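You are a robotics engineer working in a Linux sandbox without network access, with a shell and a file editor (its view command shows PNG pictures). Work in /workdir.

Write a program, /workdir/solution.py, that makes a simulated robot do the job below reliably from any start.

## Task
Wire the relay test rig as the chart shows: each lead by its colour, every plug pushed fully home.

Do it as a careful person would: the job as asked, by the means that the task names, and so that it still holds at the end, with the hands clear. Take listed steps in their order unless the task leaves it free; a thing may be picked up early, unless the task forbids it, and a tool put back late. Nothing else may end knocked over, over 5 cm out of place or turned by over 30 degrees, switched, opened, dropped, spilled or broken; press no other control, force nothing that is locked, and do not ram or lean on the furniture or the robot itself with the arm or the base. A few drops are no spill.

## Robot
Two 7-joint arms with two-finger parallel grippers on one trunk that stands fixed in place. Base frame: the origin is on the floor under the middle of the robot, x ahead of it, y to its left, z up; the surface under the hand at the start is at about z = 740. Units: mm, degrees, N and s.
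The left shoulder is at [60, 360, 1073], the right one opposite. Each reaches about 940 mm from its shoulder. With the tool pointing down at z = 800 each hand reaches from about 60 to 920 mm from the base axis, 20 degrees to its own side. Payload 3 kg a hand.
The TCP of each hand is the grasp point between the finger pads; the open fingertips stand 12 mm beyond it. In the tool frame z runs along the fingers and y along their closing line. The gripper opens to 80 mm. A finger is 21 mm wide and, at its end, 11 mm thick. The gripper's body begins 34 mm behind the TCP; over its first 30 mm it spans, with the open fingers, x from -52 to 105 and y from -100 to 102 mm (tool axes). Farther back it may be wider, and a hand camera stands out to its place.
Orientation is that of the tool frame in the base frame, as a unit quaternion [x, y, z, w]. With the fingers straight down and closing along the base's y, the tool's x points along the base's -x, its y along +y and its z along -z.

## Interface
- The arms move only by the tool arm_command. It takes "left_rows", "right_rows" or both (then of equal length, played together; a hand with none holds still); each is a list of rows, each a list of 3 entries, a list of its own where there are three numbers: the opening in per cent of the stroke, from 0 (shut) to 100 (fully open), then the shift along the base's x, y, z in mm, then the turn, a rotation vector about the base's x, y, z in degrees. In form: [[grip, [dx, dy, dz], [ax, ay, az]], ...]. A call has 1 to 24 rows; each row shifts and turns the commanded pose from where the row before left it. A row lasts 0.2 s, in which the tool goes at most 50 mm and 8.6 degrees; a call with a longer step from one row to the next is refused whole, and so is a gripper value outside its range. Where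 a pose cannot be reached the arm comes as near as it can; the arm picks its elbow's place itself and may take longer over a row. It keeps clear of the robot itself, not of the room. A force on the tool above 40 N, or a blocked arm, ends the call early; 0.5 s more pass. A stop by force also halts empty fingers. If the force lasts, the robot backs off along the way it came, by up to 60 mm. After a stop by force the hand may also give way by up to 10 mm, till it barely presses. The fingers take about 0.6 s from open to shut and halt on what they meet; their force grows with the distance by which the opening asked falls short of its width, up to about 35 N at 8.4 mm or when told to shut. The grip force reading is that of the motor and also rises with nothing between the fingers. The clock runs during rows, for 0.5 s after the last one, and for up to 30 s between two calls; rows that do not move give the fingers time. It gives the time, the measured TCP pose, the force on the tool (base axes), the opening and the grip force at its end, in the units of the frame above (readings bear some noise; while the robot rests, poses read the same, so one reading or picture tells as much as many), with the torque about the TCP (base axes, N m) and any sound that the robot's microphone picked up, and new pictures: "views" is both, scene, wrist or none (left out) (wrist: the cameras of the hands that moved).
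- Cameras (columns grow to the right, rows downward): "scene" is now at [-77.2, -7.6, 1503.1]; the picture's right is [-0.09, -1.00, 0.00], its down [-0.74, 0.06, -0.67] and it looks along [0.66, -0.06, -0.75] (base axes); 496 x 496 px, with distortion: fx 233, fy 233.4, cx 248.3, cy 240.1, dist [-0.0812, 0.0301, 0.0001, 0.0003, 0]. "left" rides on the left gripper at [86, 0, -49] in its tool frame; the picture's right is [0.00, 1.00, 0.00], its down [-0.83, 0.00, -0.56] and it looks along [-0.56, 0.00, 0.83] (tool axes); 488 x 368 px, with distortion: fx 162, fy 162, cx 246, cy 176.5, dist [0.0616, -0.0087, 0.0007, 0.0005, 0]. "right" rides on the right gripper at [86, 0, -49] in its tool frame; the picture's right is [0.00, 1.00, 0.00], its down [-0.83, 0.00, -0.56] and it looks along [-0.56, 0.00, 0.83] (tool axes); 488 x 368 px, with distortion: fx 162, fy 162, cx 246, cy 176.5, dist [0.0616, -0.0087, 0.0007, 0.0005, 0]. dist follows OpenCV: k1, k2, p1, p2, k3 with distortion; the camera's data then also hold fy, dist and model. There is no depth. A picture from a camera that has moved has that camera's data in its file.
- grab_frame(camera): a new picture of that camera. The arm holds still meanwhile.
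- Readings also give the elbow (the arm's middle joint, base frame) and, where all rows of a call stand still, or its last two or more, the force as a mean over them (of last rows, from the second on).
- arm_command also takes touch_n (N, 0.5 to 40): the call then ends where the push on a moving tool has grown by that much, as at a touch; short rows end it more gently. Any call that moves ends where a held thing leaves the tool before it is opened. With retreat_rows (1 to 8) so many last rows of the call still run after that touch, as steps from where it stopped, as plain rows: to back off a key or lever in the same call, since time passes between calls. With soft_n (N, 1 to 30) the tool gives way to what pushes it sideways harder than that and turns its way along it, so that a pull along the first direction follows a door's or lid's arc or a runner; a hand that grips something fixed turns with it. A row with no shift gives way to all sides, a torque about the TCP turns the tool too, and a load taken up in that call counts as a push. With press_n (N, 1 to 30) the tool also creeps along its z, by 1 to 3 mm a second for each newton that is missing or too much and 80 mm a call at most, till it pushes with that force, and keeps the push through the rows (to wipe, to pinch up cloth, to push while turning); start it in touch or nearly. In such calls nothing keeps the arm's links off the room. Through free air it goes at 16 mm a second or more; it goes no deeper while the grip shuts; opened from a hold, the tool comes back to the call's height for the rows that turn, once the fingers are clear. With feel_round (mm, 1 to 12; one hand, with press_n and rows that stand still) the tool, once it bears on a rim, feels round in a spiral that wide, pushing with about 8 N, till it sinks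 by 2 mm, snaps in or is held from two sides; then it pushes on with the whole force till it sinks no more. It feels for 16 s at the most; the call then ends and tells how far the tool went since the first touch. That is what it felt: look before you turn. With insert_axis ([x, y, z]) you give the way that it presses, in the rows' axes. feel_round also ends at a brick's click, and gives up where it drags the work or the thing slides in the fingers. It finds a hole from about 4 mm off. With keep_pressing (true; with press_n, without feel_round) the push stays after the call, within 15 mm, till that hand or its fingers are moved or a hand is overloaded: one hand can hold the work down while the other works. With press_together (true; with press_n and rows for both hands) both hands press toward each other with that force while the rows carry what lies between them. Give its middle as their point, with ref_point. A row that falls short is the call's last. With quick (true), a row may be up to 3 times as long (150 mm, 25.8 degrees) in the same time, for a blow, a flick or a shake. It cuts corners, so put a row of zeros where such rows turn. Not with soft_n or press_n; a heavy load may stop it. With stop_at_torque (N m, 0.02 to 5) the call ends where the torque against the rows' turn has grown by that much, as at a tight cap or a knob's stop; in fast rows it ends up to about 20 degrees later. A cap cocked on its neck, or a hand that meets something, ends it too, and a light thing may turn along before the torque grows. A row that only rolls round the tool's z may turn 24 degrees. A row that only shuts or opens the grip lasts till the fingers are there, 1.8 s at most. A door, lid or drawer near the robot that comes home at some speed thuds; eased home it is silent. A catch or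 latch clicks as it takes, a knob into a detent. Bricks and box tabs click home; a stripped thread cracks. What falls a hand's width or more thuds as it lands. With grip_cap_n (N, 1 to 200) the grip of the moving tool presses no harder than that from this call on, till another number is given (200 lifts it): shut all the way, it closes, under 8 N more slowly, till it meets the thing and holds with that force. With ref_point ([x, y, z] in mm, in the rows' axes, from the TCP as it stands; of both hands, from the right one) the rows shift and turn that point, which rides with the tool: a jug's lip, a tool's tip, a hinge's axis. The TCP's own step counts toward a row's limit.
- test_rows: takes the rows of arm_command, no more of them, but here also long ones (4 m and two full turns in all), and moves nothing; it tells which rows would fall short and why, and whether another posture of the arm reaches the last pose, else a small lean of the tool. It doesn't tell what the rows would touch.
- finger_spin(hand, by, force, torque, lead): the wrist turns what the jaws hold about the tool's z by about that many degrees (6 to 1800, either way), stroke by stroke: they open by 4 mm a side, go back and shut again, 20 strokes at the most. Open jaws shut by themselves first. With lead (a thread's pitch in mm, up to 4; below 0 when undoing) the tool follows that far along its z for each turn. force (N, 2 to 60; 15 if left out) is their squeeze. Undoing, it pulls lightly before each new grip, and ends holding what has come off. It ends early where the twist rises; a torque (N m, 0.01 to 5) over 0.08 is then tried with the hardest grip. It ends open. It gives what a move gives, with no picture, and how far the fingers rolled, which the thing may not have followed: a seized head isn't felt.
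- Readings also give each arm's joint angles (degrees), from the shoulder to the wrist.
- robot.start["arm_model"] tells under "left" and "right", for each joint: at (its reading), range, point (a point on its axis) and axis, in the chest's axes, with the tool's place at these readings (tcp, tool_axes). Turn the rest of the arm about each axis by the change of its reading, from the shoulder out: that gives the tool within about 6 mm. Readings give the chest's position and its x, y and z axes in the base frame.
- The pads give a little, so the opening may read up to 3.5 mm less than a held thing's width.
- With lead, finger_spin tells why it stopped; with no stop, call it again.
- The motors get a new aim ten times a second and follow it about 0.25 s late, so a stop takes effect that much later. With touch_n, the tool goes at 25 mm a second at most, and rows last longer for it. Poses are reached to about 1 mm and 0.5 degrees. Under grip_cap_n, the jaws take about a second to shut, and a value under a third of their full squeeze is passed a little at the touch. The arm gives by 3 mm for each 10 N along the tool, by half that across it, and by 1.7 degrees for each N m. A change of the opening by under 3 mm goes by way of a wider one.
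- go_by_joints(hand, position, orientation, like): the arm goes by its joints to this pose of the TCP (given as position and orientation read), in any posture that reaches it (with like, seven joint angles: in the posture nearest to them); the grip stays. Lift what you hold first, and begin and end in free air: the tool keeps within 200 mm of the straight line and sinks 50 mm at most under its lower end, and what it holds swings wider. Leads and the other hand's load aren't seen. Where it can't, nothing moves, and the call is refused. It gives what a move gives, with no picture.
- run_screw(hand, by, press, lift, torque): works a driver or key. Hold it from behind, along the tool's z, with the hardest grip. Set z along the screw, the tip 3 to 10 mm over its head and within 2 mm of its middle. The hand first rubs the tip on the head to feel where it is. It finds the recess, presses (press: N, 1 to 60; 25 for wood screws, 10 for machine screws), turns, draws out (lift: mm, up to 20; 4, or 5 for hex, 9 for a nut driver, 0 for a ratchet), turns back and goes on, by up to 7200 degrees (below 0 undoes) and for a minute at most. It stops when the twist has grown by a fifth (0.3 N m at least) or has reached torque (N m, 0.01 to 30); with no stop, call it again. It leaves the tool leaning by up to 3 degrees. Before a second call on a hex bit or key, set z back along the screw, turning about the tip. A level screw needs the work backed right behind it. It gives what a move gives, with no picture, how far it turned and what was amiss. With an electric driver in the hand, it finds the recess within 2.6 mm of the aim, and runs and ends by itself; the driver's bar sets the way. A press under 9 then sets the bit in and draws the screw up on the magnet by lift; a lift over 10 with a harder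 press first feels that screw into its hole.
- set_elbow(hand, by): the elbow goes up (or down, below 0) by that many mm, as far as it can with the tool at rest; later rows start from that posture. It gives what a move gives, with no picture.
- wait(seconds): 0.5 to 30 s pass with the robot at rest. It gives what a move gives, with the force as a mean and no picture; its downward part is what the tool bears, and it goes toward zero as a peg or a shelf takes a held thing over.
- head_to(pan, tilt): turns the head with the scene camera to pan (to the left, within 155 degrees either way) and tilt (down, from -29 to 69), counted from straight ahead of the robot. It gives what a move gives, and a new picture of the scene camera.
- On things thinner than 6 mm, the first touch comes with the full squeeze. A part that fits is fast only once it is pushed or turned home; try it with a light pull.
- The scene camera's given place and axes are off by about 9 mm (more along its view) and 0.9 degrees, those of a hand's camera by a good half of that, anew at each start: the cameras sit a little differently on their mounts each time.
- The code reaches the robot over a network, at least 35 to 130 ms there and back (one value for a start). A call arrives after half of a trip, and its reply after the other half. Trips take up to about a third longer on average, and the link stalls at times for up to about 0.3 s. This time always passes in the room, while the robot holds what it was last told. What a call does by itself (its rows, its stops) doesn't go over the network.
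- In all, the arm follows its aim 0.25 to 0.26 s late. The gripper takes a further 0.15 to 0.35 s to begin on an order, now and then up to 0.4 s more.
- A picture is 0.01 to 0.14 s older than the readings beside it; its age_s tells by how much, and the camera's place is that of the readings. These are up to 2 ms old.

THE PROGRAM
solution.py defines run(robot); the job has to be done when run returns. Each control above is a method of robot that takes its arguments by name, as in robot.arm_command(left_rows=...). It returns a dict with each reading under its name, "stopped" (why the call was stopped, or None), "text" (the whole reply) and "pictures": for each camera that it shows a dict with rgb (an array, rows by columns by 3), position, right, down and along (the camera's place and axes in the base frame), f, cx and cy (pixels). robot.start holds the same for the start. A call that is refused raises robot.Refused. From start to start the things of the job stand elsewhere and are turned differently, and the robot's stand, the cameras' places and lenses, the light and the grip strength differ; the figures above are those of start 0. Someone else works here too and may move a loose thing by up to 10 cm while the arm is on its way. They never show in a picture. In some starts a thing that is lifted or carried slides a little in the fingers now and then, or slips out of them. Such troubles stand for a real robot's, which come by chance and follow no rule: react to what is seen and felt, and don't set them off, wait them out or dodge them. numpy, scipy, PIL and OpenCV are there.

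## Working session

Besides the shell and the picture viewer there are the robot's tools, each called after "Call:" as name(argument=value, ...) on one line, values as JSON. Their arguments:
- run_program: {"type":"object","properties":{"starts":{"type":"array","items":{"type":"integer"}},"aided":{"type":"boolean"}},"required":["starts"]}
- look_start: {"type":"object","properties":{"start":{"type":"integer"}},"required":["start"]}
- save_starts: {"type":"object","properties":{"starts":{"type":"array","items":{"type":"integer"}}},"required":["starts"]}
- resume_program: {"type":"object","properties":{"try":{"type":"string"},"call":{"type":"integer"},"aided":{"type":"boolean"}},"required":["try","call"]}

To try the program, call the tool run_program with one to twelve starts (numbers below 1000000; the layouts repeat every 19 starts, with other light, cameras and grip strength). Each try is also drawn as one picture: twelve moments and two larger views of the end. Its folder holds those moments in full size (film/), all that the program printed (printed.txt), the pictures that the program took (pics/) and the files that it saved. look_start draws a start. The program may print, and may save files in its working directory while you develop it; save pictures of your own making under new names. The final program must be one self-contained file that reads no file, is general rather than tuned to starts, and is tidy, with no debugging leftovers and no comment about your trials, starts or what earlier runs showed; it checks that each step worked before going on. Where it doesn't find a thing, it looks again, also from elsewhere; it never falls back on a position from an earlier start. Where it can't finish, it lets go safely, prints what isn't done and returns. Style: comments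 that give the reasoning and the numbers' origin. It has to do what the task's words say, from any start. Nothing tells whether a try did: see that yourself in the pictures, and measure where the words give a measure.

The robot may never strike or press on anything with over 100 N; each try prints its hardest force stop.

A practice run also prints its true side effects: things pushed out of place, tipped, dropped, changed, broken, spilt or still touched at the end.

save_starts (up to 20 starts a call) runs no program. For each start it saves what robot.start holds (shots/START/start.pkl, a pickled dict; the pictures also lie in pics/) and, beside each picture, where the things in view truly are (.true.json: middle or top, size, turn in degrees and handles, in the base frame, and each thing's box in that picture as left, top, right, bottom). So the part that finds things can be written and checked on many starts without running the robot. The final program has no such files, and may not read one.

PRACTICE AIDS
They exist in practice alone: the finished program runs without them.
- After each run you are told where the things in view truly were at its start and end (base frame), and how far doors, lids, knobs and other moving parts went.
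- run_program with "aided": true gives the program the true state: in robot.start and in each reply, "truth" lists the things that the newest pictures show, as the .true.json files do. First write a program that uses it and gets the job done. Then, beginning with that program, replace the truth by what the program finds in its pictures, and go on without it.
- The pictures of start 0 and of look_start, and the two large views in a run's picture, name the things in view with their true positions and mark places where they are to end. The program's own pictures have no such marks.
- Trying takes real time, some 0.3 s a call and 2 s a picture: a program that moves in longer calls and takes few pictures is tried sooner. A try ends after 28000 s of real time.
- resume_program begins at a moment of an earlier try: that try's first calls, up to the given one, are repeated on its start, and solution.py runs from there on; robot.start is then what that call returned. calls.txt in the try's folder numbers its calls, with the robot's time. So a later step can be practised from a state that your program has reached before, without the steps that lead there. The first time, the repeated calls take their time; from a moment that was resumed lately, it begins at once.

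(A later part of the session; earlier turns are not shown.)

Call:
run_program(starts=[6], aided=true)

```text
start 6: the program ran to its end; ended at 180 s after 148 calls; force stops 1, the hardest at 40 N; side effects: none; picture: runs/013_start6/film.png
truly, at the start (base frame, mm): red test lead middle [423.0, -157.0, 742.0]; red banana plug middle [403.0, 79.0, 746.0], turned -150.0 degrees; red banana plug middle [444.0, -393.0, 746.0], turned 38.0 degrees; blue test lead middle [438.0, 5.0, 742.0]; blue banana plug middle [430.0, 241.0, 746.0], turned -11.0 degrees; blue banana plug middle [448.0, -232.0, 746.0], turned 35.0 degrees; green test lead middle [477.0, -25.0, 742.0]; green banana plug middle [471.0, 212.0, 746.0], turned -147.0 degrees; green banana plug middle [481.0, -262.0, 746.0], turned 144.0 degrees; yellow test lead middle [527.0, 21.0, 742.0]; yellow banana plug middle [524.0, 257.0, 746.0], turned -153.0 degrees; yellow banana plug middle [529.0, -216.0, 746.0], turned 130.0 degrees; black test lead middle [570.0, 98.0, 742.0]; black banana plug middle [565.0, 334.0, 746.0], turned -19.0 degrees; black banana plug middle [577.0, -139.0, 746.0], turned 15.0 degrees; milliohm meter middle [719.0, -284.0, 802.0], turned -95.0 degrees
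truly, at the end (base frame, mm): red test lead middle [424.0, -156.0, 742.0]; red banana plug middle [403.0, 79.0, 746.0], turned 162.0 degrees; red banana plug middle [444.0, -392.0, 746.0], turned -41.0 degrees; blue test lead middle [422.0, 37.0, 745.0]; blue banana plug middle [451.0, 263.0, 746.0], turned -25.0 degrees; blue banana plug middle [454.0, -198.0, 746.0], turned 7.0 degrees; green test lead middle [456.0, -5.0, 742.0]; green banana plug middle [489.0, 224.0, 746.0], turned 171.0 degrees; green banana plug middle [482.0, -238.0, 746.0], turned 110.0 degrees; yellow test lead middle [485.0, 52.0, 742.0]; yellow banana plug middle [538.0, 266.0, 746.0], turned 60.0 degrees; yellow banana plug middle [530.0, -176.0, 746.0], turned 82.0 degrees; black test lead middle [570.0, 96.0, 742.0]; black banana plug middle [568.0, 333.0, 746.0], turned -3.0 degrees; black banana plug middle [577.0, -140.0, 746.0], turned 0.0 degrees; milliohm meter middle [719.0, -284.0, 802.0], turned -95.0 degrees
```

```bash
cd /workdir/runs; d=$(ls -d 0* | tail -1); cat $d/q.txt; ls $d/pics/*.png | wc -l
```

```text
left black [565.5 326.4 746. ] hd 90 delta 68 g 54 clear 26.1
  err [ 0.3 -0.1 -0.5]
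  down [0.2 0.4 0.7] [-0.3 -0.2 -0.1]
  shut 34.6 25.9 [ 0.3  0.9 -0.4] [0.2 0.4 0.7] 66.8
  up 34.6 [[566.0, 332.0, 778.0], [577.0, -140.0, 746.0]] [565.  322.5 790. ]
left yellow [524.6 249.2 746. ] hd 91 delta 60 g 50 clear 30.0
  err [-0.5 -0.3 -0.1]
  down [1.  0.2 0.4] [-0.1 -0.1 -0.7]
  shut 13.1 26.3 [-0.2 -0.7  7.7] [ 0.5 -0.2  2.6] 84.0
  up 13.1 [[535.0, 252.0, 776.0], [530.0, -188.0, 746.0]] [525.8 246.1 789.7]
left green [471.1 203.9 746. ] hd 90 delta 45 g 42 clear 30.0
  err [-0.2  0.4 -0.5]
  down [ 0.1 -1.6  1.3] [-1.2 -0.5  5.8]
  shut 13.3 26.3 [-0.8 -0.1 10.2] [ 0.5 -2.5  2.5] 100.8
  up 11.3 [[486.0, 214.0, 775.0], [481.0, -241.0, 746.0]] [469.8 196.4 790.9]
left blue [430.8 233.  746. ] hd 92 delta 60 g 50 clear 30.0
  err [-0.4  0.1  0.1]
  down [ 0.5 -0.2  0.9] [-0.3 -0.1  0.7]
  ! arm_command stopped in row 1 (left hand): the held thing left the tool; the commanded pose is now the measured one []
  shut 0.6 25.6 [-2.3 -1.9 13.5] [ 0.4 -0.9  4. ] 118.9
  up 0.4 [[447.0, 254.0, 759.0], [453.0, -197.0, 746.0]] [432.4 230.1 785.9]
  ! arm_command stopped in row 4 (left hand): the force on the tool passed its limit at 40 N (the readings are from after the stop); the commanded pose is now the measured one []
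lost yellow
right green [ 480.5 -232.7  746. ] hd -85 delta 68 g 54 clear 30.0
  err [0.5 0.4 0. ]
  down [-0.7  0.1 -0.5] [0.5 0.7 0.5]
  shut 34.1 26.3 [ 0.3 -0.4 -0.2] [-0.8  0.1 -0.4] 147.3
  up 34.1 [[488.0, 223.0, 746.0], [483.0, -238.0, 778.0]] [ 480.4 -228.7  788.7]
lost blue
right red [ 443.1 -384.6  746. ] hd -85 delta 60 g 50 clear 30.0
  err [-0.6  0.1  0.1]
  down [ 0.7 -0.3 -0.4] [-0.3  0.5 -0.3]
  shut 33.7 25.8 [ 0.  -0.9  0. ] [ 0.6 -0.3 -0.5] 169.1
  up 33.7 [[403.0, 79.0, 746.0], [445.0, -391.0, 779.0]] [ 442.4 -382.2  789.3]
41
```

```bash
cd /workdir && ls -la . src dev runs | head -100 && cat src/a_base.py src/b_rig.py
```

```text
.:
total 72
drwxr-xr-x  9 agent agent  4096 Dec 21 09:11 .
drwxr-xr-x 22 root  root   4096 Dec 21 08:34 ..
drwxr-xr-x  2 agent agent  4096 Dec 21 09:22 dev
drwxr-xr-x  2 agent agent  4096 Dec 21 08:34 pics
drwxr-xr-x 28 agent agent  4096 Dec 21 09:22 runs
drwxr-xr-x 21 agent agent  4096 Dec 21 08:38 shots
-rw-r--r--  1 agent agent 35975 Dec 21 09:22 solution.py
drwxr-xr-x  2 agent agent  4096 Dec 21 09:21 src
drwxr-xr-x  3 agent agent  4096 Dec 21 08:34 start0
drwxr-xr-x  2 agent agent  4096 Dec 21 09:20 tmp

dev:
total 96
drwxr-xr-x 2 agent agent 4096 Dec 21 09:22 .
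drwxr-xr-x 9 agent agent 4096 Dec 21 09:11 ..
-rw-r--r-- 1 agent agent 1212 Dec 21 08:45 cam.py
-rw-r--r-- 1 agent agent 1277 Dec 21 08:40 e1.py
-rw-r--r-- 1 agent agent 1445 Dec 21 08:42 e2.py
-rw-r--r-- 1 agent agent 2142 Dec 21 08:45 e3.py
-rw-r--r-- 1 agent agent 2630 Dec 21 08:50 e4.py
-rw-r--r-- 1 agent agent 3024 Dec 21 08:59 e5.py
-rw-r--r-- 1 agent agent 3446 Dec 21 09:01 e6.py
-rw-r--r-- 1 agent agent 4094 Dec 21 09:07 e7.py
-rw-r--r-- 1 agent agent 1331 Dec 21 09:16 e8.py
-rw-r--r-- 1 agent agent 3048 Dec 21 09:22 e9.py
-rw-r--r-- 1 agent agent 2293 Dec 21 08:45 explib.py
-rw-r--r-- 1 agent agent 1279 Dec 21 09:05 k2.py
-rw-r--r-- 1 agent agent 1245 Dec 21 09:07 k3.py
-rw-r--r-- 1 agent agent 3046 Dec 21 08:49 kin.py
-rw-r--r-- 1 agent agent 1881 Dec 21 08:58 lay.py
-rw-r--r-- 1 agent agent  566 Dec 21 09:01 mont.py
-rw-r--r-- 1 agent agent 1094 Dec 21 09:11 off.py
-rw-r--r-- 1 agent agent  812 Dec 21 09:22 rec.py
-rw-r--r-- 1 agent agent  896 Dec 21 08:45 t1.py
-rw-r--r-- 1 agent agent  969 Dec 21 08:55 t2.py
-rw-r--r-- 1 agent agent 1437 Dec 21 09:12 t3.py
-rw-r--r-- 1 agent agent 3166 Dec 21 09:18 t4.py

runs:
total 112
drwxr-xr-x 28 agent agent 4096 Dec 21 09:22 .
drwxr-xr-x  9 agent agent 4096 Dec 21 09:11 ..
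drwxr-xr-x  3 agent agent 4096 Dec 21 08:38 002_start1
drwxr-xr-x  4 agent agent 4096 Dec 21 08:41 003_start0
drwxr-xr-x  4 agent agent 4096 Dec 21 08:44 004_start0
drwxr-xr-x  4 agent agent 4096 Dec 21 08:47 005_start0
drwxr-xr-x  4 agent agent 4096 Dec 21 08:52 006_start0
drwxr-xr-x  4 agent agent 4096 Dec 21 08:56 007_start0
drwxr-xr-x  4 agent agent 4096 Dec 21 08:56 007_start1
drwxr-xr-x  4 agent agent 4096 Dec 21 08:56 007_start13
drwxr-xr-x  4 agent agent 4096 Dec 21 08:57 007_start14
drwxr-xr-x  4 agent agent 4096 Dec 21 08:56 007_start15
drwxr-xr-x  4 agent agent 4096 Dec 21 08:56 007_start17
drwxr-xr-x  4 agent agent 4096 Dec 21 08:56 007_start18
drwxr-xr-x  4 agent agent 4096 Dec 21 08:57 007_start4
drwxr-xr-x  4 agent agent 4096 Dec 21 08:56 007_start7
drwxr-xr-x  4 agent agent 4096 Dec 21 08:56 007_start9
drwxr-xr-x  4 agent agent 4096 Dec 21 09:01 008_start0
drwxr-xr-x  4 agent agent 4096 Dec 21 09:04 009_start0
drwxr-xr-x  4 agent agent 4096 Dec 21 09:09 010_start16
drwxr-xr-x  4 agent agent 4096 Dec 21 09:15 011_start9
drwxr-xr-x  4 agent agent 4096 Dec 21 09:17 012_start10
drwxr-xr-x  4 agent agent 4096 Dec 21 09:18 012_start13
drwxr-xr-x  4 agent agent 4096 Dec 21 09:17 012_start14
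drwxr-xr-x  4 agent agent 4096 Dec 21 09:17 012_start15
drwxr-xr-x  4 agent agent 4096 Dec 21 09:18 012_start18
drwxr-xr-x  4 agent agent 4096 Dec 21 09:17 012_start8
drwxr-xr-x  4 agent agent 4096 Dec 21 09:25 013_start6

src:
total 52
drwxr-xr-x 2 agent agent 4096 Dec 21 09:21 .
drwxr-xr-x 9 agent agent 4096 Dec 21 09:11 ..
-rw-r--r-- 1 agent agent 6781 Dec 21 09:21 a_base.py
-rw-r--r-- 1 agent agent 8479 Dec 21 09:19 b_rig.py
-rw-r--r-- 1 agent agent 2361 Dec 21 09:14 c_chart.py
-rw-r--r-- 1 agent agent 5636 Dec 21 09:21 d_leads.py
-rw-r--r-- 1 agent agent 6543 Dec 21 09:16 e_arm.py
-rw-r--r-- 1 agent agent 2315 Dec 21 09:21 f_hand.py
from collections import namedtuple

import cv2
import numpy as np
from scipy.ndimage import map_coordinates
from scipy.optimize import least_squares
from scipy.spatial import cKDTree
from scipy.spatial.transform import Rotation

# ---------------------------------------------------------------------------
# Sizes of the equipment (mm), measured on it with the hand cameras.
# ---------------------------------------------------------------------------
TABLE = 740.0
SOCKET_Z = TABLE + 52.0      # all sockets sit in one row at this height
DISC = 10.5                  # radius of the coloured disc round a socket's hole
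# Per instrument: width, depth, height, socket pitch, and its terminals from
# left to right with their disc colours. The chart lists them in this order.
INSTRUMENTS = {
    'supply': (150, 190, 125, 45.0, (('EARTH', 'green'), ('MINUS', 'black'), ('PLUS', 'red'))),
    'jig': (250, 160, 100, 40.0, (('EARTH', 'green'), ('A1', 'grey'), ('A2', 'grey'),
                                  ('NC', 'grey'), ('COM', 'grey'), ('NO', 'grey'))),
    'meter': (160, 190, 125, 45.0, (('GUARD', 'grey'), ('LO', 'grey'), ('HI', 'grey'))),
}
# A plug, from the shoulder where the pin leaves its six-sided body.
PIN, BODY, BOOT, PLUG_RADIUS = 18.0, 34.0, 8.0, 6.0
CABLE = 410.0
COLOURS = ('green', 'black', 'red', 'yellow', 'blue')
UP = np.array([0.0, 0.0, 1.0])


def along(heading):
    """Level unit vector(s) of a heading in degrees, counted from x toward y."""
    h = np.radians(heading)
    return np.stack([np.cos(h), np.sin(h), np.zeros_like(h, dtype=float)], -1)


def wrap(angle):
    return (angle + 180.0) % 360.0 - 180.0


def at_height(point, z):
    return np.array([point[0], point[1], z], float)


def tool_axes(heading, lean):
    """Fingers tipped by lean from straight down toward the heading, with the
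    camera on that side, so that it looks down on what they hold."""
    a, t = along(heading), np.radians(lean)
    x, z = a * np.cos(t) + UP * np.sin(t), a * np.sin(t) - UP * np.cos(t)
    return np.stack([x, np.cross(z, x), z], 1)


# ---------------------------------------------------------------------------
# Pictures
# ---------------------------------------------------------------------------
class View:
    """A picture with its camera. mount is the camera's error on its bracket
    (shift in mm and turn in degrees, camera axes); it is shared between the
    views of one camera, so all of them profit when it is refined."""

    def __init__(self, reply, camera, mount):
        pic = reply['pictures'][camera]
        self.camera, self.mount = camera, mount
        self.rgb = np.asarray(pic['rgb'], np.float32)
        self.given = np.array(pic['position'], float), np.array([pic['right'], pic['down'], pic['along']], float)
        self.focal = np.array([pic['f'], pic.get('fy', pic['f'])], float)
        self.centre = np.array([pic['cx'], pic['cy']], float)
        self.dist = np.array(pic.get('dist', [0.0] * 5), float)
        self.free = np.ones(self.rgb.shape[:2], np.uint8)
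        if camera != 'scene':
            self.tcp = np.array(reply[camera + '_position'], float)
            self.axes = Rotation.from_quat(reply[camera + '_orientation']).as_matrix()
            self.opening = reply[camera + '_grip_width']
            self.mask_fingers()

    def pose(self, mount=None):
        m = self.mount if mount is None else mount
        place, axes = self.given
        return place + m[:3] @ axes, Rotation.from_rotvec(m[3:], degrees=True).as_matrix().T @ axes

    def project(self, points, mount=None):
        """Pixels of points; far outside the picture for those out of view."""
        place, axes = self.pose(mount)
        c = (np.asarray(points, float) - place) @ axes.T
        depth = np.maximum(c[..., 2], 1e-3)
        x, y = c[..., 0] / depth, c[..., 1] / depth
        r2 = np.minimum(x * x + y * y, 5.0)     # the lens model folds back farther out
        k1, k2, p1, p2, k3 = self.dist
        gain = 1 + r2 * (k1 + r2 * (k2 + r2 * k3))
        x, y = np.clip(x, -3, 3), np.clip(y, -3, 3)
        u = x * gain + 2 * p1 * x * y + p2 * (r2 + 2 * x * x)
        v = y * gain + p1 * (r2 + 2 * y * y) + 2 * p2 * x * y
        uv = np.stack([u, v], -1) * self.focal + self.centre
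        uv[c[..., 2] < 1.0] = -1000.0
        return uv

    def sample(self, points):
        """Colours at points, and whether each is in view and not behind a finger."""
        uv = self.project(points).astype(np.float32)
        shape = uv.shape[:-1]
        uv = uv.reshape(-1, 2)
        count = len(uv)
        uv = np.pad(uv, ((0, -count % 512), (0, 0))).reshape(-1, 512, 2)
        rgb = cv2.remap(self.rgb, uv, None, cv2.INTER_CUBIC, borderMode=cv2.BORDER_REPLICATE)
        seen = cv2.remap(self.free, uv, None, cv2.INTER_NEAREST)
        return (np.maximum(rgb.reshape(-1, 3)[:count], 1.0).reshape(*shape, 3),
                seen.ravel()[:count].reshape(shape) > 0)

    def mask_fingers(self):
        """Blank the fingers: outlines (half width, from and to beyond the
        opening, z) of tip and shank in the tool frame, with a rim to spare."""
        sections = ((11, -1, 12, 13), (12, -1, 15, -9), (13, 9, 27, -24), (15, 12, 38, -38))
        self.free[:] = 1
        for side in (-1, 1):
            for pair in zip(sections, sections[1:]):
                corners = [[sx * w, side * (self.opening / 2 + y), z]
                           for w, y0, y1, z in pair for y in (y0, y1) for sx in (-1, 1)]
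                uv = self.project(self.tcp + np.array(corners) @ self.axes.T)
                cv2.fillConvexPoly(self.free, cv2.convexHull(uv.round().astype(np.int32)), 0)
        self.free[-36:] = 0      # the gripper's body shows along the lower edge
        self.free = cv2.erode(self.free, np.ones((5, 5), np.uint8), borderValue=0)


def colour_shares(ratio):
    """Per lead colour, how much of each pixel it covers (0 to 1). ratio is the
    picture divided by its pale background, which takes out cast and shade."""
    top = ratio.max(-1)
    chroma = top - ratio.min(-1)
    r, g, b = np.moveaxis(ratio, -1, 0)
    hue = np.degrees(np.arctan2(np.sqrt(3) * (g - b), 2 * r - g - b))
    coloured = np.clip((chroma - 0.05) / 0.08, 0, 1)
    # Per colour: its hue, how far that strays, and the saturation of a pixel half covered by it.
    shares = {colour: coloured * (np.abs(wrap(hue - middle)) < width) * np.clip(0.5 + (chroma / top - half) / 0.26, 0, 1)
              for colour, middle, width, half in (('red', -3, 25, 0.35), ('yellow', 47, 25, 0.40),
                                                  ('green', 130, 42, 0.24), ('blue', 222, 35, 0.32))}
    shares['black'] = np.clip((0.70 - top) / 0.22, 0, 1) * np.clip(1 - 1.5 * coloured * (chroma / top - 0.15) / 0.25, 0, 1)
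    return shares

# ---------------------------------------------------------------------------
# The instruments and their sockets
# ---------------------------------------------------------------------------
class Instrument:
    """pose is x, y of the front panel's middle and the heading into the panel."""

    def __init__(self, name, pose):
        self.name, self.pose = name, np.array(pose, float)
        self.width, self.depth, self.height, self.pitch, self.terminals = INSTRUMENTS[name]

    @property
    def heading(self):
        return self.pose[2]

    def sockets(self, pose=None):
        x, y, heading = self.pose if pose is None else pose
        count = len(self.terminals)
        left = ((count - 1) / 2 - np.arange(count)) * self.pitch
        return np.array([x, y, SOCKET_Z]) + left[:, None] * along(heading + 90)

    def local(self, points):
        """Points as (into the panel, to the left, above the table)."""
        axes = np.stack([along(self.heading), along(self.heading + 90), UP], 1)
        return (points - at_height(self.pose, TABLE)) @ axes

    def distance(self, points):
        c = self.local(points)
        out = np.stack([np.abs(c[..., 0] - self.depth / 2) - self.depth / 2,
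                        np.abs(c[..., 1]) - self.width / 2, c[..., 2] - self.height], -1)
        return np.linalg.norm(np.maximum(out, 0), axis=-1) + np.minimum(out.max(-1), 0)

    def hides(self, eye, points, spare=0.0):
        """Whether the case, grown by spare, lies between the eye and the points."""
        a = self.local(eye)
        d = self.local(points) - a
        d[np.abs(d) < 1e-6] = 1e-6
        t0 = (np.array([-spare, -self.width / 2 - spare, -50]) - a) / d
        t1 = (np.array([self.depth + spare, self.width / 2 + spare, self.height + spare]) - a) / d
        enter, leave = np.minimum(t0, t1).max(-1), np.maximum(t0, t1).min(-1)
        return (enter < leave) & (enter < 1) & (leave > 0)


def rough_jig(view):
    """Middle of the jig's front panel to about 25 mm, from the head camera:
    the green circuit board on the pale blue lid. None if there is none."""
    step, lid = 4.0, TABLE + INSTRUMENTS['jig'][2]
    x, y = np.meshgrid(np.arange(350, 1150, step), np.arange(-600, 600, step), indexing='ij')
    rgb, seen = view.sample(np.stack([x, y, np.full_like(x, lid)], -1))
    middle = seen & (x < 870) & (np.abs(y) < 400)
    if not middle.any():
        return None
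    r, g, b = np.moveaxis(rgb / np.median(rgb[middle], 0), -1, 0)
    green = np.clip((g - np.maximum(r, b)) / 0.12, 0, 1) * seen
    blue = np.clip((b - r) / 0.15, 0, 1) * (b > g) * seen
    score = cv2.blur(green, (25, 19)) * cv2.blur(blue, (61, 39))     # board 100 x 76, lid 244 x 156
    best = np.unravel_index(score.argmax(), score.shape)
    if score[best] < 0.04:
        return None
    return np.array([x[best] - INSTRUMENTS['jig'][1] / 2, y[best]])


def disc_evidence(view, centres, heading):
    """How much each point looks like the middle of a socket's disc (-0.5 to 1,
    0 where unseen), per disc colour. Every disc is darker than the panel round
    it in red or in green, all the way round; lettering isn't."""
    turn = np.arange(8) * np.pi / 4
    ring = np.cos(turn)[:, None] * along(heading + 90) + np.sin(turn)[:, None] * UP
    rgb, seen = view.sample(centres[..., None, :] + np.concatenate([0.6 * DISC * ring, 1.35 * DISC * ring]))
    level = np.log(rgb[..., :2].min(-1))
    rise = np.sort(level[..., 8:] - level[..., :8], -1)
    score = np.clip((rise[..., 0] + rise[..., 1]) / 0.3, -0.5, 1)
    r, g, b = np.moveaxis(np.log(rgb[..., :8, :].mean(-2) / rgb[..., 8:, :].mean(-2)), -1, 0)
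    fits = {'green': g - r > 0.25, 'red': r - g > 0.35}
    plain = ~fits['green'] & ~fits['red']
    fits.update(black=plain & (g < -0.55), grey=plain & (g > -0.75))
    return {colour: np.where(fit, score, np.minimum(score, 0)) * seen.all(-1) for colour, fit in fits.items()}


def find_row(views, name, near, reach, headings, slack=0):
    """Best pose of an instrument's row of sockets within reach (x, y) of near,
    with each disc's evidence. slack (grid steps) lets the views disagree."""
    step, row = 2.0, Instrument(name, (0, 0, 0))
    rim = np.max([np.abs(row.sockets((0, 0, h))[0, :2]) for h in headings], 0) + 2 * step
    xs, ys = (np.arange(-r, r + step, step) + c for c, r in zip(near, reach + rim))
    grid = np.stack(np.meshgrid(xs, ys, [SOCKET_Z], indexing='ij'), -1)[:, :, 0]
    maps = {}
    for view in views:
        for colour, score in disc_evidence(view, grid, float(np.mean(headings))).items():
            score = cv2.dilate(score.astype(np.float32), np.ones((2 * slack + 1,) * 2, np.uint8))
            maps[colour] = maps.get(colour, 0) + score
    i, j = (rim / step).astype(int)
    best = None
    for heading in headings:
        offsets = (row.sockets((0, 0, heading))[:, :2] / step).round().astype(int)
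        parts = np.array([maps[colour][i + di:len(xs) - i + di, j + dj:len(ys) - j + dj]
                          for (di, dj), (_, colour) in zip(offsets, row.terminals)])
        total = cv2.blur(np.minimum(parts, 1 + 0.3 * parts).sum(0), (3, 3))
        a, b = np.unravel_index(total.argmax(), total.shape)
        if best is None or total[a, b] > best[0]:
            best = total[a, b], np.array([xs[i + a], ys[j + b], heading]), parts[:, a, b]
    return best[1:]


def sight_sockets(view, box, reach=14.0):
    """[(view, box, terminal number, pixel)] for the discs that show whole."""
    eye = view.pose()[0]
    pose, evidence = find_row([view], box.name, box.pose[:2], reach, box.heading + np.array([-3.0, 0.0, 3.0]))
    across, up = np.meshgrid(*[np.arange(-16, 16.1, 0.5)] * 2)
    left, found = along(pose[2] + 90), []
    for k, centre in enumerate(box.sockets(pose)):
        sight = centre - eye
        if evidence[k] < 0.5 or sight @ along(pose[2]) < 0.3 * np.linalg.norm(sight):
            continue
        for _ in range(3):
            rgb, seen = view.sample(centre + across[..., None] * left + up[..., None] * UP)
            level, radius = rgb[..., :2].min(-1), np.hypot(across, up)
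            panel = np.median(level[(radius > DISC + 2) & (radius < DISC + 4.5)])
            disc = np.median(level[(radius > 5) & (radius < DISC - 2)])
            share = np.clip(((panel - level) / max(panel - disc, 1.0) - 0.25) * 2, 0, 1)
            share[radius < 5] = 1.0     # the metal collar and the hole
            share[radius > DISC + 3] = 0.0
            shift = np.array([(share * across).sum(), (share * up).sum()]) / share.sum()
            centre = centre + shift[0] * left + shift[1] * UP
        area = share.sum() * 0.25 / (np.pi * DISC ** 2)
        if seen[radius < DISC + 3].all() and 0.75 < area < 1.3 and np.hypot(*shift) < 0.5:
            found.append((view, box, k, view.project(centre[None])[0]))
    return found


def adjust(sightings, boxes, mounts):
    """Fit the instruments' poses and the hand cameras' mounts to the sighted
    discs, in place. The mounts are known to about 4 mm and 0.5 degrees on each
    axis, a disc's middle to 0.3 pixels. Returns each sighting's miss in pixels."""
    start = np.concatenate([box.pose for box in boxes] + list(mounts.values()))
    count = 3 * len(boxes)
    spread = np.concatenate([np.tile([30.0, 30.0, 10.0], len(boxes)), np.tile([4.0, 4.0, 8.0, 0.6, 0.6, 0.6], len(mounts))])
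    prior = np.concatenate([start[:count], np.zeros(6 * len(mounts))])
    groups = {}
    for n, (view, box, k, pixel) in enumerate(sightings):
        groups.setdefault((view, box), []).append(n)
    number = np.array([s[2] for s in sightings])
    pixels = np.array([s[3] for s in sightings])

    def misses(values):
        pose = dict(zip(boxes, values[:count].reshape(-1, 3)))
        mount = dict(zip(mounts, values[count:].reshape(-1, 6)))
        out = np.zeros((len(sightings), 2))
        for (view, box), ns in groups.items():
            out[ns] = view.project(box.sockets(pose[box])[number[ns]], mount.get(view.camera)) - pixels[ns]
        return out

    fit = start
    for loss in ('soft_l1', 'cauchy'):
        fit = least_squares(lambda v: np.concatenate([misses(v).ravel() / 0.3, (v - prior) / spread]),
                            fit, loss=loss, f_scale=2.5, x_scale=spread).x
    for box, pose in zip(boxes, fit[:count].reshape(-1, 3)):
        box.pose = pose
    for mount, values in zip(mounts.values(), fit[count:].reshape(-1, 6)):
        mount[:] = values
    return np.linalg.norm(misses(fit), axis=1)
```

```bash
cd /workdir && cat src/c_chart.py src/d_leads.py src/e_arm.py src/f_hand.py
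```

```text
# ---------------------------------------------------------------------------
# The chart
# ---------------------------------------------------------------------------
def read_chart(view, jig):
    """{colour: its two (instrument, terminal number)}, or None if unreadable.

    The chart draws all twelve terminals in one row: a dot in the lead's colour
    where one goes, a ring where none does. A reading counts only if the twelve
    marks are evenly spread and show each colour exactly twice."""
    step = 1.5
    # Seen on an upright plane about where the chart stands, the row is straight.
    z, y = np.meshgrid(np.arange(1350, 850, -step), jig.pose[1] + np.arange(400, -400, -step), indexing='ij')
    rgb, seen = view.sample(np.stack([np.full_like(y, jig.pose[0] + 260), y, z], -1))
    paper = cv2.blur(cv2.dilate(cv2.blur(rgb, (5, 5)), np.ones((21, 21), np.uint8)), (21, 21))
    ratio = rgb / paper
    ink = cv2.GaussianBlur(np.clip(1 - ratio.min(-1), 0, 1) * seen, (0, 0), 3.0)
    shares = colour_shares(cv2.blur(ratio, (3, 3)))
    peaks = np.argwhere((ink >= cv2.dilate(ink, np.ones((5, 5), np.uint8))) & (ink > 0.15))
    if len(peaks) < 12:
        return None
    table = np.array([shares[c][tuple(peaks.T)] for c in COLOURS])
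    kind = np.where(table.max(0) > 0.6, table.argmax(0), len(COLOURS))
    strength = ink[tuple(peaks.T)]
    terminals = [(name, k) for name, spec in INSTRUMENTS.items() for k in range(len(spec[-1]))]
    # The gap between two instruments is a fifth wider than that inside one.
    slots = np.cumsum([1.2 if k == 0 else 1.0 for _, k in terminals])
    slots = (slots - slots[0]) / (slots[-1] - slots[0])
    span = peaks[None] - peaks[:, None]
    wide = (span[..., 1] * step > 240) & (span[..., 1] * step < 480) & (np.abs(span[..., 0]) < 0.15 * span[..., 1])
    first, last = np.nonzero(wide)
    miss, nearest = cKDTree(peaks).query(peaks[first, None] + slots[:, None] * span[first, last, None])
    counts = (kind[nearest][..., None] == np.arange(len(COLOURS))).sum(1)
    valid = (miss.max(1) < 0.033 * span[first, last, 1]) & (counts == 2).all(1)
    if not valid.any():
        return None
    row = kind[nearest[np.where(valid, strength[nearest].sum(1) - 0.03 * miss.sum(1), -np.inf).argmax()]]
    return {colour: [terminals[n] for n in np.flatnonzero(row == c)] for c, colour in enumerate(COLOURS)}

# ---------------------------------------------------------------------------
# The leads on the table
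# ---------------------------------------------------------------------------
class Plug(namedtuple('Plug', 'colour middle heading fit')):
    """middle is that of the body, heading the way the pin points."""

    def at(self, ahead):
        return self.middle + np.asarray(ahead)[..., None] * along(self.heading)


def patch(ahead, aside):
    return np.stack(np.meshgrid(ahead, aside, indexing='ij'), -1).reshape(-1, 2).astype(float)


def placed(shape, point, heading):
    """Points (ahead, to the left) put down at a point and heading; both may be arrays."""
    heading = np.asarray(heading, float)
    return (np.asarray(point)[..., None, :2] + shape[:, :1] * along(heading)[..., None, :2]
            + shape[:, 1:] * along(heading + 90)[..., None, :2])


class Scan:
    """A picture laid flat on a level plane, 1 mm a pixel, split by lead colour."""

    def __init__(self, view, boxes, low, high, z=TABLE + PLUG_RADIUS):
        self.low, self.z, self.eye = np.floor(low[:2]), z, view.pose()[0]
        x, y = np.meshgrid(*(np.arange(a, b) for a, b in zip(self.low, high)), indexing='ij')
        points = np.stack([x, y, np.full_like(x, z)], -1)
        rgb, seen = view.sample(points)
        self.range = np.linalg.norm(points - self.eye, axis=-1)
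        seen &= self.range < 1.9 * (self.eye[2] - z)      # within 58 degrees of straight down
        for box in boxes:
            seen[seen] = ~box.hides(self.eye, points[seen], 3.0)
        self.seen = seen
        bright = rgb[seen & (rgb.sum(-1) >= np.median(rgb[seen].sum(-1)))] if seen.any() else np.ones((1, 3))
        ratio = rgb / np.median(bright, 0)
        # The bare table's brightness: what is left when dark things under 31 mm wide are closed over.
        level = np.where(seen, cv2.blur(ratio.min(-1), (3, 3)), 0).astype(np.float32)
        bare = cv2.morphologyEx(level, cv2.MORPH_CLOSE, cv2.getStructuringElement(cv2.MORPH_ELLIPSE, (31, 31)))
        shares = colour_shares(ratio / np.maximum(bare, 0.3)[..., None])
        self.shares = {colour: (share * seen).astype(np.float32) for colour, share in shares.items()}
        self.shares['black'] *= bare > 0.4
        self.any = np.clip(sum(self.shares.values()), 0, 1)

    def read(self, layer, points):
        index = np.moveaxis(points[..., :2] - self.low, -1, 0)
        return map_coordinates(layer.astype(np.float32, copy=False), index, order=1)

    def plugs(self, colour):
        """The plugs of a colour, best first: a bar as wide as a plug's body, with
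        its colour at neither side nor in front, and the lead going on behind."""
        own = self.shares[colour]
        covered = np.maximum(own, 0.6 * self.any)     # another lead may lie across it
        thick = cv2.blur(own, (9, 9))
        seeds = np.argwhere(thick[::2, ::2] > 0.7) * 2 + self.low
        seeds = seeds[np.argsort(-self.read(cv2.blur(own, (21, 21)), seeds))[:2500]]
        body, tail = patch(np.arange(-15, 16, 5), (-4, 0, 4)), patch((-22, -26, -30), (-1.5, 1.5))
        flanks = patch(np.arange(-15, 16, 7.5), (-10, 10))
        front, waist = patch((22, 26), (-5, -3.5, 3.5, 5)), patch((-24, -28), (-6, 6))
        lead = patch((23, 29, 35, 40), (-1, 1))
        headings = np.arange(-180, 180, 10.0)

        def mean(layer, shape):
            return self.read(layer, placed(shape, seeds[:, None], headings)).mean(-1)

        if not len(seeds):
            return []
        fill = 0.5 * (mean(own, body) + mean(covered, body))
        shape = fill - 0.6 * mean(own, flanks) - 0.35 * mean(own, front) - 0.2 * mean(own, waist)
        score = shape + 0.25 * (mean(covered, tail) - mean(own, lead))
        score[(fill < 0.7) | (shape < 0.55)] = 0
        found = []
        while score.max() > 0.75:
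            n, k = np.unravel_index(score.argmax(), score.shape)
            plug = self._refine(Plug(colour, at_height(seeds[n], self.z), headings[k], score[n, k]))
            score[(np.linalg.norm(seeds - seeds[n], axis=1) < 22) | (np.linalg.norm(seeds - plug.at(-25.0)[:2], axis=1) < 22)] = 0
            if self.read(self.seen, placed(patch((-22, 0, 24), (-6, 6)), plug.middle, plug.heading)).min() > 0.9:
                found.append(plug)
        return found

    def _refine(self, plug):
        """Centres the plug on its body's outline and sets it by the shoulder."""
        own = self.shares[plug.colour]
        ahead, aside = np.arange(-13, 14, 2.0), np.arange(-10, 10.1, 0.5)
        for _ in range(3):
            cut = self.read(own, placed(patch(ahead, aside), plug.middle, plug.heading)).reshape(len(ahead), -1)
            width = cut.sum(1) + 1e-6
            whole = np.exp(-((width - np.percentile(width, 65)) / 3) ** 2) + 0.02
            slope, offset = np.polyfit(ahead, cut @ aside / width, 1, w=whole)
            plug = plug._replace(middle=plug.middle + offset * along(plug.heading + 90),
                                 heading=plug.heading + np.degrees(np.arctan(slope)))
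            ends = np.arange(8, 26, 0.5)
            cut = self.read(own, placed(patch(ends, (-4, 4)), plug.middle, plug.heading)).reshape(len(ends), -1)
            shoulder = ends[0] + 0.5 * np.clip(cut.mean(1) / 0.9, 0, 1).sum()
            # Seen at a slant, the body's height draws its outline out.
            sight = plug.at(BODY / 2) - self.eye
            shoulder -= 0.8 * PLUG_RADIUS * abs(sight @ along(plug.heading) / sight[2])
            plug = plug._replace(middle=plug.at(float(np.clip(shoulder - BODY / 2, -2, 2))))
        return plug._replace(heading=wrap(plug.heading))

# ---------------------------------------------------------------------------
# The arms
# ---------------------------------------------------------------------------
LEAN = 44.0             # the palm just clears the table, the camera the lids (38 to 50 works)
HIGH = TABLE + 150.0    # with the TCP here the whole hand passes over the instruments
Pose = namedtuple('Pose', 'point heading lean', defaults=(LEAN,))
# Joint angles with the elbow swung outward by about 55 degrees. With it straight
# up, joint 5 reaches its end when the fingers point at the panels.
ELBOW_OUT = [-85.0, 57.0, 90.0, 143.0, -105.0, 80.0, -60.0]


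def lifted(pose, z):
    return pose._replace(point=at_height(pose.point, z))


class Arm:
    """One arm. It keeps the commanded pose itself, since rows count from that
    and the measured one lags it by a millimetre or two."""

    def __init__(self, robot, side):
        self.robot, self.side = robot, side
        self.sign = 1 if side == 'left' else -1
        self.mount = np.zeros(6)
        self.reply = robot.start
        self.opening = self.read('grip_width')
        self.aim = Pose(None, 180.0 * self.sign, 0.0)
        self.resync()
        self.home = Pose(np.array([540.0, 560.0 * self.sign, TABLE + 340]), 60.0 * self.sign)

    def read(self, name):
        return np.array(self.reply[f'{self.side}_{name}'], float)

    def resync(self):
        """After a stop, the commanded pose is where the tool is."""
        self.axes = Rotation.from_quat(self.read('orientation')).as_matrix()
        x, y, z = self.axes.T
        heading = np.degrees(np.arctan2(y[0], -y[1]))
        self.aim = Pose(self.read('position'), self.aim.heading + wrap(heading - self.aim.heading),
                        np.degrees(np.arctan2(x[2], -z[2])))

    def _rows(self, poses, mm, degrees):
        rows, last, point, axes = [], self.aim, self.aim.point, self.axes
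        for pose in poses:
            turn = np.hypot(pose.heading - last.heading, pose.lean - last.lean)
            count = int(np.ceil(max(np.linalg.norm(pose.point - last.point) / mm, turn / degrees, 1)))
            for t in np.arange(1, count + 1) / count:
                p, heading, lean = (a + t * (b - a) for a, b in zip(last, pose))
                new = tool_axes(heading, lean)
                twist = Rotation.from_matrix(new @ axes.T).as_rotvec(degrees=True)
                parts = int(np.ceil(max(np.linalg.norm(twist), 1) / (1.07 * degrees)))
                rows += [self._row((p - point) / parts, twist / parts)] * parts
                point, axes = p, new
            last = pose
        return rows

    def _row(self, shift=np.zeros(3), twist=np.zeros(3)):
        return [float(np.clip(self.opening / 0.8, 0, 100)), shift.tolist(), twist.tolist()]

    def _command(self, rows, **options):
        """Runs rows; False if they were cut short."""
        self.reply = self.robot.arm_command(**{self.side + '_rows': rows}, **options)
        whole = not self.reply['stopped'] and 'out of reach' not in self.reply['text']
        if not whole:
            self.resync()
        return whole

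    def test(self, *poses):
        """What test_rows says against this way; empty if it is in reach."""
        rows = self._rows(poses, 1000.0, 90.0)
        text = self.robot.test_rows(**{self.side + '_rows': rows})['text']
        return '' if 'every row' in text else text

    def move(self, *poses, mm=45.0, rest=0, **options):
        """Goes through the poses, then stands for rest rows. False if cut short."""
        rows = self._rows(poses, mm, 8.0) + [self._row()] * rest
        for n in range(0, len(rows), 24):
            if not self._command(rows[n:n + 24], **options):
                return False
        if poses:
            self.aim = poses[-1]
            self.axes = tool_axes(self.aim.heading, self.aim.lean)
        return True

    def look(self):
        """A picture from the hand, which must be at rest."""
        self.move(rest=1, views='wrist')
        return View(self.reply, self.side, self.mount)

    def jump(self, pose):
        """Goes by the joints, into the posture with the elbow out."""
        axes = tool_axes(pose.heading, pose.lean)
        try:
            self.reply = self.robot.go_by_joints(
                hand=self.side, position=pose.point.tolist(),
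                orientation=Rotation.from_matrix(axes).as_quat().tolist(), like=ELBOW_OUT)
        except self.robot.Refused:
            return False
        self.aim, self.axes = pose, axes
        if self.reply['stopped']:
            self.resync()
        return not self.reply['stopped']

    def follow(self, *poses, **options):
        """Moves only if the whole way is in reach."""
        return not self.test(*poses) and self.move(*poses, **options)

    def travel(self, pose, rest=1):
        """Takes the empty hand over the instruments to a pose; False if there is no way.

        Long rows let the elbow drift inward, so long ways go by the joints. On
        those the tool may sink by 50 mm and swing, hence the extra height."""
        start, end = lifted(self.aim, max(self.aim.point[2], HIGH)), lifted(pose, max(pose.point[2], HIGH))
        near = np.linalg.norm(pose.point - self.aim.point) < 260 and self.read('joint angles')[1] > 35
        if near and self.follow(start, end, pose, rest=rest):
            return True
        if 'no clear posture' in self.test(pose):
            return False
        if self.aim.point[2] < HIGH + 70 and not self.follow(lifted(self.aim, HIGH + 80)):
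            self.move(start)
        # Close to the shoulder the arm can only get there with the fingers turned outward.
        for outward in (0, 35, 70):
            above = lifted(pose, max(pose.point[2], HIGH + 80))._replace(heading=pose.heading + outward * self.sign)
            if self.jump(above) and (np.allclose(above.point, pose.point) and not outward
                                     or self.follow(end, pose, rest=rest)):
                return True
        return self.follow(lifted(self.aim, max(self.aim.point[2], HIGH)), end, pose, rest=rest)

    def park(self):
        """Out to its own side, clear of the other arm and of the head's view."""
        if np.linalg.norm(self.aim.point - self.home.point) > 10:
            if abs(self.aim.heading) > 130:
                self.follow(lifted(self.aim, max(self.aim.point[2], HIGH)), self.home._replace(heading=100.0 * self.sign))
            if not self.travel(self.home) or self.read('joint angles')[1] < 35:
                self.jump(self.home)

# ---------------------------------------------------------------------------
# Room for the hand
# ---------------------------------------------------------------------------
def hand_parts(opening):
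    """The hand as boxes in the tool frame: x from, to, half width, z from, to."""
    return np.array([(-11, 11, opening / 2 + 12, -12, 12),      # fingertips
                     (-13, 13, opening / 2 + 35, -34, -12),     # shanks
                     (-32, 32, 104, -130, -34),                 # palm
                     (-52, 0, 18, -90, -45),                    # plug on the palm's back
                     (0, 86, 18, -80, -34), (0, 97, 18, -80, -46), (0, 106, 18, -80, -59),   # camera
                     (-70, 70, 70, -320, -130)], float)         # wrist


def obstacles(boxes, filled):
    """Points on the instruments' fronts and sides and on the plugs in them. A
    plug counts as reaching down to the table, as the hand comes from above."""
    points = []
    for box in boxes:
        half = box.width / 2
        outline = np.concatenate([patch([0], np.linspace(-half, half, int(half / 3))),
                                  patch(np.arange(6, box.depth, 12), (-half, half))])
        walls = [(placed(outline, box.pose, box.heading), box.height)]
        for k, socket in enumerate(box.sockets()):
            if (box.name, k) in filled:
                outline = patch(-np.linspace(6, BODY + BOOT + 6, 7), (-7, 7))
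                walls.append((placed(outline, socket, box.heading), SOCKET_Z - TABLE + 7))
        for xy, height in walls:
            points += [np.c_[xy, np.full(len(xy), TABLE + z)] for z in np.arange(height, 5, -12.0)]
    return np.concatenate(points)


def clearance(points, pose, opening):
    """Least distance (mm, below 0 inside) from the hand at a pose to the points."""
    local = (points - pose.point) @ tool_axes(pose.heading, pose.lean)
    local = local[(np.abs(local[:, :2]) < 140).all(1) & (local[:, 2] < 45) & (local[:, 2] > -350)]
    if not len(local):
        return 30.0
    x, y, z = local.T[:, :, None]
    x0, x1, half, z0, z1 = hand_parts(opening).T
    out = np.stack([np.maximum(x0 - x, x - x1), np.abs(y) - half, np.maximum(z0 - z, z - z1)])
    return min((np.sqrt((np.maximum(out, 0) ** 2).sum(0)) + np.minimum(out.max(0), 0)).min(), 30.0)
```

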